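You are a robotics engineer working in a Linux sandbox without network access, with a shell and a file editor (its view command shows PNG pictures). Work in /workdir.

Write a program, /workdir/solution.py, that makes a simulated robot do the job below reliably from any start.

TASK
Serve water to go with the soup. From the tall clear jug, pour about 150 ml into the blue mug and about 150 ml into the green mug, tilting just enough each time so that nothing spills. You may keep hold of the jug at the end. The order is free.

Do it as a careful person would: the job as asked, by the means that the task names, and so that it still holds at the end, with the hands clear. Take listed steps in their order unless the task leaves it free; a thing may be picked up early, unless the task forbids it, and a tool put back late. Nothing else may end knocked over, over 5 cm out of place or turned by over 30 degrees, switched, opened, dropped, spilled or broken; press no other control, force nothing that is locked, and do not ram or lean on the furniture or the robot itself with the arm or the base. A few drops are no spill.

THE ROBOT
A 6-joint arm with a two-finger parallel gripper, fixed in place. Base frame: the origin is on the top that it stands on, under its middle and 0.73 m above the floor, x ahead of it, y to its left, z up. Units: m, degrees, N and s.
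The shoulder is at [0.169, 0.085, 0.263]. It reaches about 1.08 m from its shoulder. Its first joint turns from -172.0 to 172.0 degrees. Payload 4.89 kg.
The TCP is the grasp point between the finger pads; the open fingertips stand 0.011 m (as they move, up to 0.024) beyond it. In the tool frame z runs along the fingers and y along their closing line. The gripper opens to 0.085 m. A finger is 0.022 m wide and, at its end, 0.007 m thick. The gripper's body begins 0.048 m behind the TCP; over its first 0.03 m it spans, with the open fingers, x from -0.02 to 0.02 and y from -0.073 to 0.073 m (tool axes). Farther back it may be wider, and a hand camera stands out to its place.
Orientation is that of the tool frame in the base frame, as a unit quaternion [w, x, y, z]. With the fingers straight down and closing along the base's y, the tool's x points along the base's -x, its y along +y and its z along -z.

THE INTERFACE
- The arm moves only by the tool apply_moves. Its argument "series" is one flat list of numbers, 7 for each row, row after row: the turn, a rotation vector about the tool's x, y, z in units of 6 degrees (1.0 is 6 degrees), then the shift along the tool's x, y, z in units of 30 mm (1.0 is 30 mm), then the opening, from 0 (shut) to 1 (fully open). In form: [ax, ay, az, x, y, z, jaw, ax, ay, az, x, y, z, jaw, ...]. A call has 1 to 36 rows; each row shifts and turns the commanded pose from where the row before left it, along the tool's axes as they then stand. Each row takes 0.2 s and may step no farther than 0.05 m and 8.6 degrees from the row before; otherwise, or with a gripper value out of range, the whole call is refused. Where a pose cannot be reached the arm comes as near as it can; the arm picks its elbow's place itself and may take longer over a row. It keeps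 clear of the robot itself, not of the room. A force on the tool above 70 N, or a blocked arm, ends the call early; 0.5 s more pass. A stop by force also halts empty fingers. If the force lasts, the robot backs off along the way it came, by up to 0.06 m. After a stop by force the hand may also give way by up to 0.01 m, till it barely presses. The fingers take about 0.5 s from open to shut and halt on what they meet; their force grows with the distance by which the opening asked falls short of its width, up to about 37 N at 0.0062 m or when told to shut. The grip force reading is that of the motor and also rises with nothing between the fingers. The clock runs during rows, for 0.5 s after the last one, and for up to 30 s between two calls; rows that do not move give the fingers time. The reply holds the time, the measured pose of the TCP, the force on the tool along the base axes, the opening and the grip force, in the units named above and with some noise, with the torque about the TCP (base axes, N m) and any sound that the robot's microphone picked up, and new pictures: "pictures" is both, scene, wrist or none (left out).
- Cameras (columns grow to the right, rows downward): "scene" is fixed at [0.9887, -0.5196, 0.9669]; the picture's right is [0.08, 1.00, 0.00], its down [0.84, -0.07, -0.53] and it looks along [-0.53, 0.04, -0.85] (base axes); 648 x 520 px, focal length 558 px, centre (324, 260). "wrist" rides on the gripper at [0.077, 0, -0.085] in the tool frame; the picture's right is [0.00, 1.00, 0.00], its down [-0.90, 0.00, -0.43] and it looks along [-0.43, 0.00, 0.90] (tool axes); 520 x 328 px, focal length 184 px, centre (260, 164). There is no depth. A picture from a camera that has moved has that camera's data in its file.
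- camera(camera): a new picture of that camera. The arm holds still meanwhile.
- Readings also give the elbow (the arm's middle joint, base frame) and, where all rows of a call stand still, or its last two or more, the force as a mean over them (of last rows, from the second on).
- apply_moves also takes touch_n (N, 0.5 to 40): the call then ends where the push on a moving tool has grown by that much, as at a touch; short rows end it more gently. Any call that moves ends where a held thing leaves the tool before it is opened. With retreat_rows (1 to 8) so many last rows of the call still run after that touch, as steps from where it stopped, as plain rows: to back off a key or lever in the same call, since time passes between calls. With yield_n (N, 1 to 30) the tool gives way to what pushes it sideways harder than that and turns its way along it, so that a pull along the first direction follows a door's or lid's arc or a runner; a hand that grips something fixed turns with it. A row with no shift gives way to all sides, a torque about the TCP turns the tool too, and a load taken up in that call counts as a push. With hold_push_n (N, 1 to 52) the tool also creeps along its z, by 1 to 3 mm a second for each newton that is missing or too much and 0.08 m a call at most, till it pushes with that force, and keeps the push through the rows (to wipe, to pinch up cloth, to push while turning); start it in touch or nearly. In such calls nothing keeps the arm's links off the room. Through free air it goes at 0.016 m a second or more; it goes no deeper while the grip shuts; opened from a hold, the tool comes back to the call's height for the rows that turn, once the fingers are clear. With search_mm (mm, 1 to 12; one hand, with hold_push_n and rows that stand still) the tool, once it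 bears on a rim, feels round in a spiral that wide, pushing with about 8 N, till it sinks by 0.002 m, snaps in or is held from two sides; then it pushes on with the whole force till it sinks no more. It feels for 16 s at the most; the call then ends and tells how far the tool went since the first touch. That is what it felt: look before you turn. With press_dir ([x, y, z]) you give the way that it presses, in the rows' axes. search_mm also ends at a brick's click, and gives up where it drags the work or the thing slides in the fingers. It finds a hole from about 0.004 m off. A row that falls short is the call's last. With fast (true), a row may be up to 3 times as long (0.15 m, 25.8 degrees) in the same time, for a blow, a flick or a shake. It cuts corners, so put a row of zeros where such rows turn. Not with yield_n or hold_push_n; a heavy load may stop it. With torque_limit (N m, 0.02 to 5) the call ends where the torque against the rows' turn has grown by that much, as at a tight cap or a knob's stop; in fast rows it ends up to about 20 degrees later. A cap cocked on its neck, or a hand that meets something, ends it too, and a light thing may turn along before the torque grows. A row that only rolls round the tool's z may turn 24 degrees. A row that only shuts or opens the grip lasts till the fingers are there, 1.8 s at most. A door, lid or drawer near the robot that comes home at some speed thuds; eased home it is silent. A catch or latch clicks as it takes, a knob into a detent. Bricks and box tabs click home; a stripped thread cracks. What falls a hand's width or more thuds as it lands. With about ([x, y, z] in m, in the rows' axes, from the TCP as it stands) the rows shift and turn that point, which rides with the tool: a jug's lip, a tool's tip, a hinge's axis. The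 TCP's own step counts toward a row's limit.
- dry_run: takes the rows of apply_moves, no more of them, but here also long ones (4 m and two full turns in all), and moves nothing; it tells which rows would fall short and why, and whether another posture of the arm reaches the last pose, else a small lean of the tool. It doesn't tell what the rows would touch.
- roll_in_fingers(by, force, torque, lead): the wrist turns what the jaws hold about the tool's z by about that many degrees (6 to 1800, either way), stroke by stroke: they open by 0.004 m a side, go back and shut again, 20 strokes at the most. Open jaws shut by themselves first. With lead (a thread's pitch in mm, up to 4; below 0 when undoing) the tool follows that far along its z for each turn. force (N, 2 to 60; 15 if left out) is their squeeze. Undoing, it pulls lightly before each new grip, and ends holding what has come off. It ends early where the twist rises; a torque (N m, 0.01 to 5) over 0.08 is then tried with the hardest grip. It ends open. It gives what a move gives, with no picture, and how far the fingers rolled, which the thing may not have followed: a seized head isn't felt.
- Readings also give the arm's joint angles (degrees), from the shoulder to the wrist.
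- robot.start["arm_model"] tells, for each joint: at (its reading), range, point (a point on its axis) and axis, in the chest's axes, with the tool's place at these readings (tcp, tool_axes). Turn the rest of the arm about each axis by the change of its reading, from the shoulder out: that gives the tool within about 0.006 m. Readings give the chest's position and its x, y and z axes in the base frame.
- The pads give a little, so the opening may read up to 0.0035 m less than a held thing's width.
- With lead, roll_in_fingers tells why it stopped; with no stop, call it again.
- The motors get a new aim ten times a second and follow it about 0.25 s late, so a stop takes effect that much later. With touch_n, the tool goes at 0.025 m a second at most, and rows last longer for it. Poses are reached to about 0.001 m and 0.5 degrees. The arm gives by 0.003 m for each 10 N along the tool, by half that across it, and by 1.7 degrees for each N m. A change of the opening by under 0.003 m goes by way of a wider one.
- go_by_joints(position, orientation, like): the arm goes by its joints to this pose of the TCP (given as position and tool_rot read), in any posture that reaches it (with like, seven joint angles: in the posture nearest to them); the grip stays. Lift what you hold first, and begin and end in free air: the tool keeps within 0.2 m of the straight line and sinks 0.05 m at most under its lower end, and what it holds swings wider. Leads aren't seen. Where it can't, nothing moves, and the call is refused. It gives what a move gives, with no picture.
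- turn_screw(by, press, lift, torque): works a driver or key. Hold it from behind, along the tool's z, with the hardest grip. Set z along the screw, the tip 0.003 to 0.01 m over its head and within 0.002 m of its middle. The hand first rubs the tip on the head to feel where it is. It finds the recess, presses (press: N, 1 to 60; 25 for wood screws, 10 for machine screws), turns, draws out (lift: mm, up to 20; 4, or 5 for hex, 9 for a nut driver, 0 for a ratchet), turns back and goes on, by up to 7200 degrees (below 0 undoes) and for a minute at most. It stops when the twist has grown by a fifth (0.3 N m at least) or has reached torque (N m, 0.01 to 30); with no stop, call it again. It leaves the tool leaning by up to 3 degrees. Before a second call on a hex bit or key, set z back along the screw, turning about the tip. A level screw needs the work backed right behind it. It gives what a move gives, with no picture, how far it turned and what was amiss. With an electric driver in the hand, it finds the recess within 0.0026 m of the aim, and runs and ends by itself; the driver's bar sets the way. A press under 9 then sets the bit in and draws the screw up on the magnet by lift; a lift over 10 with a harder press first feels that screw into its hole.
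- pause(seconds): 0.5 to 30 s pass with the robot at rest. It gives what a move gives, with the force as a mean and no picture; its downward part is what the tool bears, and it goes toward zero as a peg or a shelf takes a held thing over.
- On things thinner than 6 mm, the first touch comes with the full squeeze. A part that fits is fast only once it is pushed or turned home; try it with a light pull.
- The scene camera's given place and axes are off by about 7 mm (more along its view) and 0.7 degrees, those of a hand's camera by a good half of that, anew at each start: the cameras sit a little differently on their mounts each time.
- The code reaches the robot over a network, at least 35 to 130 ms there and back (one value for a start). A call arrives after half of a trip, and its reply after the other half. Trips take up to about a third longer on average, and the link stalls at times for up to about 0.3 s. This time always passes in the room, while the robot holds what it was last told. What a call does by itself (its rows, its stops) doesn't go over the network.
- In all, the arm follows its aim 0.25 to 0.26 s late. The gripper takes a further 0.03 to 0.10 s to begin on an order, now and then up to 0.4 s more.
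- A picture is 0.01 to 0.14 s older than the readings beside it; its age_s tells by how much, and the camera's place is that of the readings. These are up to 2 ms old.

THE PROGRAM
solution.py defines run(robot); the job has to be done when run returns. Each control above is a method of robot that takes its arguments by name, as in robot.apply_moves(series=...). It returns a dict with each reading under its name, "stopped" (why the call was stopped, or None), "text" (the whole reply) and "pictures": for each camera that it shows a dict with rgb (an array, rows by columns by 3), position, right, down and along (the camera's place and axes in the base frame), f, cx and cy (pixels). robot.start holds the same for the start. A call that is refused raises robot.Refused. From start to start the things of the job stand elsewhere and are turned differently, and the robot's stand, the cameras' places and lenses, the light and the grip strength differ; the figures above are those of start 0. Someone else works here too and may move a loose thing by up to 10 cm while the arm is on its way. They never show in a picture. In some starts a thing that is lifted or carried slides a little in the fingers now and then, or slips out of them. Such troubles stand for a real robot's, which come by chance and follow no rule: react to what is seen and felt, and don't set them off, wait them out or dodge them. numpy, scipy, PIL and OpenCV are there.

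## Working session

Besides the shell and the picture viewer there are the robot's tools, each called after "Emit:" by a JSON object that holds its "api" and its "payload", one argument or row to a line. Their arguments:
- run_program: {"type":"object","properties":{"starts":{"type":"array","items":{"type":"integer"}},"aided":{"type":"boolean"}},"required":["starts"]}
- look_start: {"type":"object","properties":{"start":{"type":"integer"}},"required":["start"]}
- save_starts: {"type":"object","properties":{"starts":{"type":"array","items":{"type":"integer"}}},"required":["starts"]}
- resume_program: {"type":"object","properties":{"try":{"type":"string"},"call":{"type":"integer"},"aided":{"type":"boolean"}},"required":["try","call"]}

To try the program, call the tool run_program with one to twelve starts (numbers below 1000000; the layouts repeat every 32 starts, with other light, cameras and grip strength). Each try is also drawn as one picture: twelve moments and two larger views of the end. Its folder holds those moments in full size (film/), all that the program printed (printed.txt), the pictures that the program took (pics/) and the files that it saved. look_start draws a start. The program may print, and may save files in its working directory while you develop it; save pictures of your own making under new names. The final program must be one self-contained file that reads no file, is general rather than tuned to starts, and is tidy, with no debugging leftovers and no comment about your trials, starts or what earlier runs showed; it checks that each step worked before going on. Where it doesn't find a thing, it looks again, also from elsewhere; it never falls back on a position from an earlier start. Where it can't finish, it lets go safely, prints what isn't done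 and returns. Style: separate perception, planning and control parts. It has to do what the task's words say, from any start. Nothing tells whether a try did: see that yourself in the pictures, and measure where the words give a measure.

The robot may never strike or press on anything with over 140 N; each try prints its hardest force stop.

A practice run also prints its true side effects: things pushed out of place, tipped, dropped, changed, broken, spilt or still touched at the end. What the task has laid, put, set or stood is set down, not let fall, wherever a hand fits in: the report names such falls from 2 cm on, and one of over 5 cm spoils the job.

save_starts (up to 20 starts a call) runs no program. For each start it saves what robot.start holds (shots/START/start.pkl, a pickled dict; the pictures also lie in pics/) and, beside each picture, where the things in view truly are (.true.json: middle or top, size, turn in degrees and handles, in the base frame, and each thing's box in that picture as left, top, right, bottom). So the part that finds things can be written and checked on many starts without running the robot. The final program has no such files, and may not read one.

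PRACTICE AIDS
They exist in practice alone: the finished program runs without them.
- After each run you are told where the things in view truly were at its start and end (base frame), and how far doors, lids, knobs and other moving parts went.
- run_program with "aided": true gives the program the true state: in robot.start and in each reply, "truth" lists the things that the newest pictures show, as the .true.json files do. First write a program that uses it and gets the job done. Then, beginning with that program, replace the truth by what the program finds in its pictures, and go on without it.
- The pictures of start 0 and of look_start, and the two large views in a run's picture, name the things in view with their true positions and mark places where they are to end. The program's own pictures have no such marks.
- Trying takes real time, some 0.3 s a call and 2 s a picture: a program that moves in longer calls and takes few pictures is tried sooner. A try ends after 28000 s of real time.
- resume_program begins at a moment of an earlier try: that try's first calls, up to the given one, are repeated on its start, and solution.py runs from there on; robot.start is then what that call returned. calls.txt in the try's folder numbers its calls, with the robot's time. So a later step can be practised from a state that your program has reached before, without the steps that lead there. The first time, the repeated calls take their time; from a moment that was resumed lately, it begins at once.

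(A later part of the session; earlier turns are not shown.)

```bash
cd /workdir && sed -n 1,620p solution.py
```

```text
"""Pour about 150 ml of water from the jug into the blue mug and into the green mug.

The filled jug is too heavy to be pinched across its handle: it would swing round between the pads.
So the hand comes from the side and clamps the handle with one finger through its loop, and the jug
is carried at the tilt at which it balances on that finger, so that it neither falls nor swings if the
grip gives.  A jug whose handle can't be reached that way is first turned on the table.  The amount
poured is weighed at the wrist.

Parts: geometry and models, perception, planning, control, and the job itself.
Lengths are in metres, angles in degrees and volumes in millilitres unless a name says otherwise.
"""
import itertools
from dataclasses import dataclass, replace
from functools import cached_property

import cv2
import numpy as np
from scipy import ndimage
from scipy.interpolate import CubicSpline
from scipy.optimize import least_squares, minimize
from scipy.spatial.transform import Rotation, Slerp

# ======================================================================================================
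# Geometry and models
# ======================================================================================================

X, Y, Z = np.eye(3)
COLOURS = ("blue", "green")
PORTION = 150.0
NEWTONS_PER_ML = 0.00981


def unit(v):
    return v / np.linalg.norm(v, axis=-1, keepdims=True)


def wrap(degrees):
    return (degrees + 180.0) % 360.0 - 180.0


def heading(degrees):
    """Level unit vectors that point in these directions."""
    a = np.radians(degrees)
    return np.stack([np.cos(a), np.sin(a), np.zeros_like(a)], axis=-1)


def bearing(v):
    return np.degrees(np.arctan2(v[..., 1], v[..., 0]))


def turn(axis, degrees):
    """4x4 rotations about an axis through the origin, one for each angle."""
    a = np.radians(np.asarray(degrees, float))[..., None, None]
    k = np.zeros((4, 4))
    k[:3, :3] = np.cross(np.eye(3), axis)
    return np.eye(4) + np.sin(a) * k + (1 - np.cos(a)) * (k @ k)


def shift(v):
    """4x4 translations, one for each vector."""
    v = np.asarray(v, float)
    pose = np.broadcast_to(np.eye(4), v.shape[:-1] + (4, 4)).copy()
    pose[..., :3, 3] = v
    return pose


def frame(origin, z, x):
    """The pose with this z axis whose x axis is as near to x as can be."""
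    z = unit(z)
    x = unit(x - z * (x @ z))
    pose = shift(origin)
    pose[:3, :3] = np.column_stack([x, np.cross(z, x), z])
    return pose


def place(pose, points):
    """Points (n, 3) given in the poses' own axes, in the outer frame."""
    return points @ np.swapaxes(pose[..., :3, :3], -1, -2) + pose[..., None, :3, 3]


def rotation_between(a, b):
    """The rotation vector (degrees, in the axes of a) that takes pose a to pose b."""
    return Rotation.from_matrix(a[:3, :3].T @ b[:3, :3]).as_rotvec(degrees=True)


def ease(n):
    """n fractions from just over 0 to 1 that start and end slowly."""
    return (1 - np.cos(np.pi * np.arange(1, n + 1) / n)) / 2


def along(poses, marks, wanted):
    """Poses between the given ones, which stand at rising marks, at the wanted marks."""
    poses, wanted = np.asarray(poses), np.clip(wanted, marks[0], marks[-1])
    between = shift(np.stack([np.interp(wanted, marks, x) for x in poses[:, :3, 3].T], axis=-1))
    between[..., :3, :3] = Slerp(marks, Rotation.from_matrix(poses[:, :3, :3]))(wanted).as_matrix()
    return between


def tilt_of(pose):
    return np.degrees(np.arccos(np.clip(pose[..., 2, 2], -1, 1)))


def ring(radius, z, n):
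    return heading(np.arange(n) * 360.0 / n) * radius + z * Z


class Jug:
    """The jug's shape.  Its frame: origin under the body's axis, x toward the handle, z up."""
    HEIGHT = 0.21
    FOOT = 0.0505           # radius of the edge that it stands on
    WALL = np.array([(0.000, FOOT), (0.006, 0.055), (0.020, 0.058), (0.050, 0.0595), (0.090, 0.0575),
                     (0.130, 0.053), (0.170, 0.049), (0.210, 0.050)])            # height, radius
    STRAP = np.array([(0.064, 0.1847), (0.081, 0.1808), (0.095, 0.169), (0.1035, 0.155), (0.105, 0.140),
                      (0.1005, 0.118), (0.092, 0.098), (0.082, 0.078), (0.068, 0.064)])  # x, z of its middle
    STRAP_SECTION = (0.0075, 0.011)     # half its thickness and half its width
    LIP = np.array([-0.0635, 0.0, HEIGHT])
    RIM_RADIUS = 0.0486
    RIM_Z = 0.2095
    EMPTY_WEIGHT = 8.35     # N
    EMPTY_CENTRE = np.array([0.0126, 0.0, 0.0887])
    ML_PER_DEGREE = 34.0    # what runs out for each degree of further tilt

    @staticmethod
    def spilling_tilt(volume):
        """The tilt at which this much water reaches the lip."""
        return 86.7 - volume / Jug.ML_PER_DEGREE

    @staticmethod
    def volume(weight):
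        return (weight - Jug.EMPTY_WEIGHT) / NEWTONS_PER_ML

    @staticmethod
    def centre_of_weight(tilt, weight):
        """Where the weight of the tilted jug and its water acts."""
        cells = np.mgrid[-0.06:0.061:0.004, -0.06:0.061:0.004, 0.01:Jug.HEIGHT:0.004].reshape(3, -1).T   # 0.064 ml
        cells = cells[np.hypot(cells[:, 0], cells[:, 1]) < np.interp(cells[:, 2], *Jug.WALL.T) - 0.003]
        water = max(weight - Jug.EMPTY_WEIGHT, 0.1)
        wet = cells[np.argsort(cells @ turn(Y, -tilt)[2, :3])[:int(water / NEWTONS_PER_ML / 0.064)]]
        return np.average([Jug.EMPTY_CENTRE, wet.mean(axis=0)], axis=0, weights=[Jug.EMPTY_WEIGHT, water])

    @staticmethod
    def rim(n, grown=0.0):
        """Points round the rim: a circle that is drawn out to the spout."""
        angle = np.arange(n) * 360.0 / n
        radius = Jug.RIM_RADIUS + grown + 0.013 * np.exp(-((angle - 180.0) / 20.7) ** 2)
        return heading(angle) * radius[:, None] + Jug.RIM_Z * Z

    @staticmethod
    def outlines(eye):
        """Curves that are seen as edges from this point beside the handle: the strap's two sides and the wall."""
        strap, marks = CubicSpline(range(len(Jug.STRAP)), np.insert(Jug.STRAP, 1, 0.0, axis=1)), np.linspace(0, 4, 25)
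        middle, outward = strap(marks), unit(np.cross(strap(marks, 1), Y))
        axes = np.stack([Jug.STRAP_SECTION[0] * outward, Jug.STRAP_SECTION[1] * Y + 0 * outward], axis=1)
        across = np.cross(strap(marks, 1), middle - eye) * -np.sign(eye[1])
        bulge = np.einsum("nk,nki->ni", unit(np.einsum("nki,ni->nk", axes, across)), axes)
        curves = [middle + bulge, (middle - bulge)[:16]]
        for heights in (np.linspace(0.105, 0.155, 14), np.linspace(0.190, 0.206, 8)):
            radii = np.interp(heights, *Jug.WALL.T)
            side = bearing(eye) - np.sign(eye[1]) * np.degrees(np.arccos(radii / np.hypot(*eye[:2])))
            curves.append(heading(side) * radii[:, None] + heights[:, None] * Z)
        return curves

    @staticmethod
    def hull():
        """Points on the outside, as spheres (x, y, z, radius)."""
        heights = np.linspace(0, Jug.HEIGHT, 8)
        rings = [ring(np.interp(z, *Jug.WALL.T), z, 12) for z in heights]
        points = np.vstack(rings + [Jug.LIP])
        strap = np.insert(Jug.STRAP[::2], 1, 0.0, axis=1)
        return np.vstack([np.c_[points, np.zeros(len(points))], np.c_[strap, np.full(len(strap), 0.012)]])

    @staticmethod
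    def depth(tilt):
        """How far the jug's lowest point lies under its origin when it is tilted toward the spout."""
        a = np.radians(np.asarray(tilt, float))[..., None]
        return np.max(Jug.WALL[:, 1] * np.sin(a) - Jug.WALL[:, 0] * np.cos(a), axis=-1)


class Mug:
    RADIUS = 0.039
    HEIGHT = 0.095
    REACH = 0.078           # from its axis to the end of its handle
    RIM = ring(RADIUS - 0.0015, HEIGHT, 60)
    LOOP = np.array([(0.052, 0, 0.085), (0.060, 0, 0.080), (0.068, 0, 0.071), (0.072, 0, 0.060),
                     (0.068, 0, 0.046), (0.060, 0, 0.034)])     # points on its handle


class Tumbler:
    RADIUS = 0.039
    HEIGHT = 0.092


def chain(start, end, radius, n):
    """n spheres in a row."""
    return np.c_[np.linspace(start, end, n), np.full(n, radius)]


HANGING, LEVEL = "hanging", "level"


class ArmModel:
    """Kinematics and outline of the six-joint arm, with the link lengths that the robot reports."""
    HAND = np.vstack([
        chain((0, 0, -0.26), (0, 0, -0.10), 0.043, 7),             # last link and the gripper's base
        chain((0, -0.052, -0.062), (0, 0.052, -0.062), 0.024, 5),  # knuckles
        [(0.080, 0, -0.097, 0.026), (0.050, 0, -0.110, 0.016),     # camera and its bracket
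         (-0.050, 0, -0.098, 0.026)]])                             # box on the other side
    FINGERS = np.vstack([chain((0, s * 0.038, -0.035), (0, s * 0.026, 0.012), 0.014, 3) for s in (-1, 1)])
    PLATE = np.array([(-0.115, -0.240, 0.0), (0.160, 0.115, 0.112)])      # corners of the stand
    MAST = (-0.080, -0.185, 0.035)                                        # x, y, radius

    def __init__(self, start):
        model = start["arm_model"]
        points, axes = np.array(model["point"]), np.array(model["axis"])

        def across(v, axis):
            return np.linalg.norm(np.cross(v, axis))

        self.shoulder = np.array(start["chest position"]) + points[0]
        self.upper = across(points[3] - points[1], axes[1])
        self.fore = across(points[4] - points[3], axes[1])
        self.side = (points[5] - points[0]) @ axes[1]
        self.link = across(points[6] - points[5], axes[6])
        self.hand = (np.array(model["tcp"]) - points[5]) @ axes[6]
        self.limits = np.delete(np.array(model["range"]), 2, axis=0)

    def joints(self, poses, branch):
        """Joint angles for tool poses, NaN out of reach.

        The branch is HANGING for a hand that points down, or LEVEL for a near-level one under the wrist's link.
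        """
        wrist = poses[..., :3, 3] - self.hand * poses[..., :3, 2] - self.shoulder
        with np.errstate(invalid="ignore"):
            out = np.sqrt(wrist[..., 0] ** 2 + wrist[..., 1] ** 2 - self.side ** 2)
            q1 = bearing(wrist) - np.degrees(np.arctan2(self.side, out))
            m = turn(Z, -q1) @ poses @ turn(Y, 180.0)
            q5, pitch = np.degrees(np.arccos(np.clip(-m[..., 1, 2], -1, 1))), np.arctan2(m[..., 0, 2], m[..., 2, 2])
            if branch == LEVEL:
                side = np.sign(m[..., 0, 2])
                q5, pitch = side * q5, np.arctan2(np.abs(m[..., 0, 2]) + 0.03, side * m[..., 2, 2])
            q6 = -bearing((turn(X, q5 - 90.0) @ turn(Y, -np.degrees(pitch)) @ m)[..., 0])
            a, b = out - self.link * np.cos(pitch), wrist[..., 2] + self.link * np.sin(pitch)
            q3 = np.arccos((a * a + b * b - self.upper ** 2 - self.fore ** 2) / (2 * self.upper * self.fore))
            q2 = np.arctan2(a, b) - np.arctan2(self.fore * np.sin(q3), self.upper + self.fore * np.cos(q3))
            q4 = (np.degrees(q2 + q3 - pitch) - self.limits[3, 0]) % 360.0 + self.limits[3, 0]
        return np.stack([q1, np.degrees(q2), np.degrees(q3), q4, q5, q6], axis=-1)

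    def _links(self, q):
        """The frames of the upper arm, forearm, wrist and tool."""
        upper = shift(self.shoulder) @ turn(Z, q[..., 0]) @ turn(Y, q[..., 1])
        fore = upper @ shift(self.upper * Z) @ turn(Y, q[..., 2])
        wrist = fore @ shift(self.fore * Z + self.side * Y) @ turn(Y, -q[..., 3])
        tool = (wrist @ shift(self.link * X) @ turn(X, 90.0 - q[..., 4]) @ turn(Z, -q[..., 5])
                @ turn(Y, 180.0) @ shift(self.hand * Z))
        return upper, fore, wrist, tool

    def tool(self, q):
        return self._links(q)[-1]

    def spheres(self, q):
        """Spheres (..., n, 4) that cover the upper arm, the forearm, the wrist and the hand."""
        shapes = (chain((0, 0.135, 0), (0, 0.135, self.upper), 0.062, 8),
                  np.vstack([[(0, 0.01, 0, 0.066)], chain((0, 0.007, 0.06), (0, 0.007, self.fore), 0.043, 9)]),
                  np.vstack([chain((0, -0.155, 0), (0, -0.04, 0), 0.045, 4),
                             chain((-0.02, 0, 0), (0.06, 0, 0), 0.044, 3)]),
                  np.vstack([self.HAND, self.FINGERS]))
        return [carry_spheres(link, shape) for link, shape in zip(self._links(q), shapes)]


def carry_spheres(poses, spheres):
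    centres = place(poses, spheres[..., :3])
    return np.concatenate([centres, np.broadcast_to(spheres[..., 3:], centres.shape[:-1] + (1,))], axis=-1)


def joint_readings(reply):
    return np.delete(np.array(reply["joint angles"], float), 2)


def tool_pose(reply):
    pose = shift(reply["position"])
    pose[:3, :3] = Rotation.from_quat(np.roll(reply["tool_rot"], -1)).as_matrix()
    return pose




# ======================================================================================================
# Perception
# ======================================================================================================

def slid(image, step):
    motion = np.float32([[1, 0, step[0]], [0, 1, step[1]]])
    return cv2.warpAffine(image, motion, image.shape[1::-1], borderMode=cv2.BORDER_REPLICATE)


class View:
    """A picture and its camera's pose: x to the picture's right, y down, z along the line of sight."""

    def __init__(self, name, picture, mount=np.eye(4)):
        self.name = name
        self.rgb = np.asarray(picture["rgb"], np.float32)
        self.stated = frame(picture["position"], np.array(picture["along"]), np.array(picture["right"]))
        self.pose = self.stated @ mount
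        self.focal = picture["f"]
        self.centre = np.array([picture["cx"], picture["cy"]]) - 0.5
        self.value = self.rgb.max(axis=2)
        self.open = self._clear_of_fingers() if name == "wrist" else np.ones(self.value.shape, np.float32)

    @property
    def eye(self):
        return self.pose[:3, 3]

    def _clear_of_fingers(self):
        """1 except on and beside the dark shapes that reach into the picture from below."""
        dark = ndimage.binary_opening(self.value < 0.4 * np.percentile(self.value, 80), iterations=2)
        dark[:int(self.centre[1])] = False
        parts, _ = ndimage.label(dark)
        fingers = np.isin(parts, parts[-4][parts[-4] > 0])
        return (ndimage.distance_transform_edt(~fingers) > 5).astype(np.float32)

    def hide(self, spheres):
        """Leaves out of account what lies behind these spheres."""
        depths = (spheres[:, :3] - self.eye) @ self.pose[:3, 2]
        for pixel, radius, depth in zip(self.project(spheres[:, :3]), spheres[:, 3], depths):
            if depth > radius:
                cv2.circle(self.open, tuple(map(int, pixel.round())), int(1.1 * self.focal * radius / depth) + 2, 0, -1)

    def project(self, points):
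        local = (points - self.eye) @ self.pose[:3, :3]
        depth = np.where(local[..., 2:] > 0.005, local[..., 2:], 1e-6)
        return np.clip(self.centre + self.focal * local[..., :2] / depth, -9999, 9999)

    def sample(self, image, points):
        """The image's values where the points are seen; 0 outside the picture."""
        pixels = self.project(points).astype(np.float32)
        flat = pixels.reshape(-1, 2)
        padded = np.resize(flat, (len(flat) // 1000 + 1, 1000, 2))
        values = cv2.remap(image, padded, None, cv2.INTER_LINEAR)
        return values.reshape((-1,) + image.shape[2:])[:len(flat)].reshape(pixels.shape[:-1] + image.shape[2:])

    @cached_property
    def pattern(self):
        """Brightness in which the cloth's print stands out."""
        return self.rgb[..., 1].copy()

    @cached_property
    def dark_lines(self):
        """0 to 1: how much a pixel lies on a thin dark line, as a glass rim shows."""
        value = cv2.GaussianBlur(self.value, (0, 0), 0.6)
        around = cv2.morphologyEx(value, cv2.MORPH_CLOSE, cv2.getStructuringElement(cv2.MORPH_ELLIPSE, (7, 7)))
        return np.tanh(3.0 * (around - value) / (around + 25.0)) * self.open

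    def _by_direction(self, image, measure):
        """For each of eight directions: how far a measure of the image, drawn out that way, exceeds its local mean."""
        image = np.log(cv2.GaussianBlur(image, (0, 0), 0.6) + 15)
        maps = []
        for angle in np.arange(8) * 22.5:
            drawn = sum(slid(image, k * heading(angle)) for k in range(-3, 4)) / 7
            strength = np.tanh(measure(lambda k: slid(drawn, k * heading(angle + 90)) - drawn))
            maps.append(strength - cv2.blur(strength, (21, 21)))
        return np.array(maps, np.float32) * (1 if self.name == "wrist" else self.open)

    @cached_property
    def ridges(self):
        """How much a pixel lies on a dark or a bright line, by the line's direction."""
        def depth(rise):
            sides = np.array([[rise(-k), rise(k)] for k in (2, 4)])
            return np.maximum(sides.min(axis=1), -0.6 * sides.max(axis=1)).max(axis=0).clip(0) / 0.12

        return self._by_direction(self.value, depth)

    @cached_property
    def edges(self):
        """How much a pixel lies on an edge, by the edge's direction."""
        return self._by_direction(self.rgb, lambda rise: np.abs(rise(1) - rise(-1)).mean(axis=2) / 0.12)

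    @cached_property
    def colours(self):
        """0 to 1 for each mug: how much a pixel has its colour, once the light's tint is taken out."""
        white = np.percentile(self.rgb[::4, ::4], 90, axis=(0, 1))
        r, g, b = np.moveaxis(self.rgb * (white.max() / white), 2, 0)
        purity = {"blue": (b - np.maximum(r, g)) / (b + 10), "green": (g - np.maximum(r, b)) / (g + 10)}
        return {name: np.clip((p - 0.14) / 0.14, 0, 1).astype(np.float32) * self.open for name, p in purity.items()}


class Grid:
    """Square cells on a level plane."""

    def __init__(self, low, high, cell):
        self.low, self.cell = np.array(low[:2], float), cell
        x, y = np.meshgrid(np.arange(low[0], high[0], cell), np.arange(low[1], high[1], cell), indexing="ij")
        self.points = np.stack([x, y, np.zeros_like(x)], axis=-1)
        self.shape = x.shape

    @classmethod
    def around(cls, centre, reach, cell):
        return cls(centre - reach, centre + reach, cell)

    def index(self, points):
        """Fractional cell indices (2, ...) of points."""
        return np.moveaxis((points[..., :2] - self.low) / self.cell, -1, 0)


def small_motion(v):
    """The poses for shifts v[..., :3] and rotation vectors v[..., 3:] (degrees)."""
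    pose = shift(v[..., :3])
    pose[..., :3, :3] = Rotation.from_rotvec(v[..., 3:], degrees=True).as_matrix()
    return pose


def peak_of(scores):
    """The place of an array's largest value, to a fraction of a cell, or None if it lies at the border."""
    i, j = np.unravel_index(np.argmax(scores), scores.shape)
    if not (0 < i < scores.shape[0] - 1 and 0 < j < scores.shape[1] - 1):
        return None
    before, after = scores[[i - 1, i], [j, j - 1]], scores[[i + 1, i], [j, j + 1]]
    return np.array([i, j]) + 0.5 * (before - after) / (before + after - 2 * scores[i, j] - 1e-9)


def cloth_matches(views, grid, half=16, search=16):
    """Patches of the table's top that two views share: (first view, second view, where each puts it)."""
    plans = [view.sample(view.pattern, grid.points) for view in views]
    usable = [ndimage.minimum_filter(view.sample(view.open, grid.points), 2 * half) > 0.5 for view in views]
    reach = half + search
    spots = itertools.product(*(range(reach, n - reach, 2 * half) for n in grid.shape))
    for (i, j), (a, b) in itertools.product(spots, itertools.combinations(range(len(views)), 2)):
        patch = plans[a][i - half:i + half, j - half:j + half]
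        if not (usable[a][i, j] and usable[b][i, j]) or patch.std() < 5:
            continue
        scores = cv2.matchTemplate(plans[b][i - reach:i + reach, j - reach:j + reach], patch, cv2.TM_CCOEFF_NORMED)
        peak = peak_of(scores)
        if peak is not None and scores.max() > 0.75:
            yield a, b, grid.points[i, j], grid.points[i, j] + np.r_[(peak - search) * grid.cell, 0]


def calibrate(views, grid):
    """Each camera's error on its mount, found by making all views agree on the table's top."""
    names = sorted({view.name for view in views})
    matches = list(cloth_matches(views, grid))
    if len(matches) < 30:
        return {name: np.eye(4) for name in names}
    first, second, here, there = map(np.array, zip(*matches))
    stated = np.array([view.stated for view in views])
    poses = np.array([view.pose for view in views])
    camera = np.array([names.index(view.name) for view in views])
    rays = [np.einsum("nji,nj->ni", poses[k, :3, :3], p - poses[k, :3, 3]) for k, p in ((first, here), (second, there))]
    spread = np.tile([0.006] * 3 + [0.6] * 3, len(names))

    def mounts(v):
        return small_motion((v * spread).reshape(-1, 6))

    def misfit(v):
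        trial = stated @ mounts(v)[camera]
        hits = []
        for k, ray in zip((first, second), rays):
            way, eye = np.einsum("nij,nj->ni", trial[k, :3, :3], ray), trial[k, :3, 3]
            hits.append((eye - way * eye[:, 2:] / way[:, 2:])[:, :2])
        return np.r_[(hits[0] - hits[1]).ravel() / 0.001, v]

    rough = least_squares(misfit, np.zeros(len(spread)), loss="soft_l1").x
    return dict(zip(names, mounts(least_squares(misfit, rough, loss="cauchy").x)))


def polish(score, start, steps):
    """The parameters near start at which score is greatest, and that score."""
    start, steps = np.array(start, float), np.array(steps, float)
    simplex = np.vstack([np.zeros(len(start)), np.eye(len(start))])
    best = minimize(lambda v: -score(start + v * steps), simplex[0], method="Nelder-Mead",
                    options={"initial_simplex": simplex, "xatol": 0.03, "fatol": 1e-3})
    return start + best.x * steps, -best.fun


def summits(scores, grid, apart, count):
    """The grid's points with the highest scores that are no nearer to each other than apart."""
    tops = np.argwhere((scores == ndimage.maximum_filter(scores, int(2 * apart / grid.cell) + 1)) & (scores > 0))
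    return [grid.points[tuple(top)] for top in sorted(tops, key=lambda top: -scores[tuple(top)])[:count]]


def darkness(views, points):
    """How clearly the views agree that a thin dark line runs through the points."""
    seen = sum(view.sample(view.open, points) for view in views)
    return sum(view.sample(view.dark_lines, points) for view in views) / np.maximum(seen, 0.4 * len(views) + 0.1)


def blurred_maps(maps, blur):
    return np.array([cv2.GaussianBlur(image, (0, 0), blur) for image in maps]) * (1 + blur / 2)


def evidence(view, maps, poses, curve):
    """For each pose of a thing: along how many pixels the view's maps bear out this curve on it."""
    pixels = view.project(place(poses, curve))
    steps = np.gradient(pixels, axis=-2)
    ways = np.round(bearing(steps) / 22.5).astype(int) % 8
    column, row = np.moveaxis(pixels.round().astype(int), -1, 0)
    inside = (column >= 0) & (column < maps.shape[2]) & (row >= 0) & (row < maps.shape[1])
    lengths = np.minimum(np.linalg.norm(steps, axis=-1), 6) * inside
    return np.sum(maps[ways, row * inside, column * inside] * lengths, axis=-1)


def round_rims(views, grid, radius, height, count):
    """The likeliest places of upright glasses with such a rim."""
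    reach = int(radius / grid.cell) + 8
    off = np.hypot(*np.mgrid[-reach:reach + 1, -reach:reach + 1]) * grid.cell - radius
    on, near = np.exp(-(off / 0.002) ** 2), np.exp(-(off / 0.008) ** 2)
    scores = cv2.filter2D(darkness(views, grid.points + height * Z), -1, on / on.sum() - near / near.sum())
    return summits(scores, grid, 0.02, count)


def standing(x, y, yaw):
    return shift(np.stack(np.broadcast_arrays(x, y, 0.0), axis=-1)) @ turn(Z, yaw)


def rim_score(views, poses, rims):
    """How much darker the first outline is than the two that run beside it."""
    on, inside, outside = (darkness(views, place(poses, rim)).mean(axis=-1) for rim in rims)
    return on - (inside + outside) / 2


JUG_RIMS = [Jug.rim(120, grown) for grown in (0.0, -0.005, 0.005)]
TUMBLER_RIMS = [ring(Tumbler.RADIUS + grown, Tumbler.HEIGHT, 60) for grown in (0.0, -0.007, 0.007)]


def find_jug(views, grid):
    """The pose of the standing jug, told by its rim and spout, and how clear the match is."""
    found = []
    yaws = np.arange(0.0, 360.0, 10.0)
    for centre in round_rims(views, grid, Jug.RIM_RADIUS, Jug.RIM_Z, 4):
        yaw = yaws[np.argmax(rim_score(views, standing(*centre[:2], yaws), JUG_RIMS))]
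        found.append(polish(lambda v: rim_score(views, standing(*v), JUG_RIMS), (*centre[:2], yaw), (0.002, 0.002, 6)))
    if not found:
        return None, 0.0
    best, score = max(found, key=lambda item: item[1])
    return standing(*best), score


def find_tumblers(views, grid):
    found = []
    for centre in round_rims(views, grid, Tumbler.RADIUS, Tumbler.HEIGHT, 12):
        nearest = sorted(views, key=lambda view: np.linalg.norm(view.eye - centre))[:7]
        best, score = polish(lambda v: rim_score(nearest, standing(*v, 0), TUMBLER_RIMS), centre[:2], (0.002, 0.002))
        found += [np.r_[best, 0]] if score > 0.14 else []
    return found


def mug_samples():
    """Points (toward the camera, across, up) that show a mug's colour, and points round them that don't."""
    side = heading(np.linspace(-70, 70, 7))
    wall = np.vstack([side * Mug.RADIUS + z * Z for z in np.linspace(0.012, Mug.HEIGHT - 0.007, 5)])
    mouth = np.vstack([side * r + Mug.HEIGHT * Z for r in (Mug.RADIUS - 0.003, 0.02)])
    beside = [(0, s * (Mug.RADIUS + 0.005), z) for s in (-1, 1) for z in (0.01, 0.035, 0.06, 0.085)]
    return wall, mouth, np.vstack([beside, side * (Mug.RADIUS + 0.003)])


MUG_SAMPLES = mug_samples()


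def mug_score(views, colour, centres):
    """Near 1 where the views show a mug of this colour."""
    total = weight = 0.0
    for view in views:
        toward = view.eye - centres
        slant = np.clip(3 * (np.hypot(toward[..., 0], toward[..., 1]) - Mug.RADIUS) / view.eye[2], 0, 1)
        poses = shift(centres) @ turn(Z, bearing(toward))
        shares, seen = [], []
        for samples in MUG_SAMPLES:
            points = place(poses, samples)
            seen.append(view.sample(view.open, points).mean(axis=-1))
            shares.append(view.sample(view.colours[colour], points).mean(axis=-1) / (seen[-1] + 0.01))
        share = slant * np.min(seen, axis=0)
        total, weight = total + share * (shares[0] - shares[1] - shares[2]), weight + share
    return total / np.maximum(weight, 0.25 * len(views) + 0.15)


def find_mug(views, colour, grid):
    """Where the mug of this colour stands, and how clear the match is."""
    likely = sum(view.sample(view.colours[colour], grid.points + Mug.HEIGHT / 2 * Z) for view in views) > 0.3
    likely = ndimage.binary_dilation(likely, iterations=int(0.03 / grid.cell))
    scores = np.zeros(grid.shape)
    if likely.any():
        scores[likely] = mug_score(views, colour, grid.points[likely])
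    found = [polish(lambda v: mug_score(views, colour, np.r_[v, 0]), centre[:2], (0.005, 0.005))
             for centre in summits(scores, grid, 0.04, 2)]
    if not found:
        return None, 0.0
    best, score = max(found, key=lambda item: item[1])
    return np.r_[best, 0], score


def centre_on_rim(views, rough):
    """A mug's exact place, from the white line of its rim."""
    places = Grid.around(rough, 0.012, 0.001).points.reshape(-1, 3)
    scores = sum(evidence(view, blurred_maps(view.ridges, 1.0), shift(places), Mug.RIM) for view in views)
    return places[np.argmax(scores)]


def in_full_view(views, centre, jug):
    """Whether one of the views would show all of a mug that stands here, and not through the jug at this pose."""
    body = centre + np.vstack([ring(Mug.RADIUS, z, 12) for z in np.linspace(0, Mug.HEIGHT, 3)])
    axis = place(jug, np.linspace(0.03 * Z, 0.18 * Z, 6))
    for view in views:
        sights = np.linspace(body, view.eye, 60)[..., None, :]
        unveiled = np.linalg.norm(sights - axis, axis=-1).min(axis=(0, 2)) > 0.06
        if np.mean(view.sample(view.open, body) * unveiled) > 0.9:
            return True
    return False


def find_mug_handle(views, colour, centre):
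    """The direction of this mug's handle, or None if the views leave it in doubt."""
    yaws = np.arange(0.0, 360.0, 10.0)
    points = place(standing(*centre[:2], yaws), Mug.LOOP)
    seen = sum(view.sample(view.open, points) for view in views)
    scores = (sum(view.sample(view.colours[colour], points) for view in views) / np.maximum(seen, 2)).mean(axis=-1)
    best = yaws[np.argmax(scores)]
    return best if scores.max() > 0.15 + scores[np.abs(wrap(yaws - best)) > 45].max() else None


def bare_cloth(views, grid):
    """For each view, the cells where it shows the same print as another view, and so the table's top."""
    def size(length):
```

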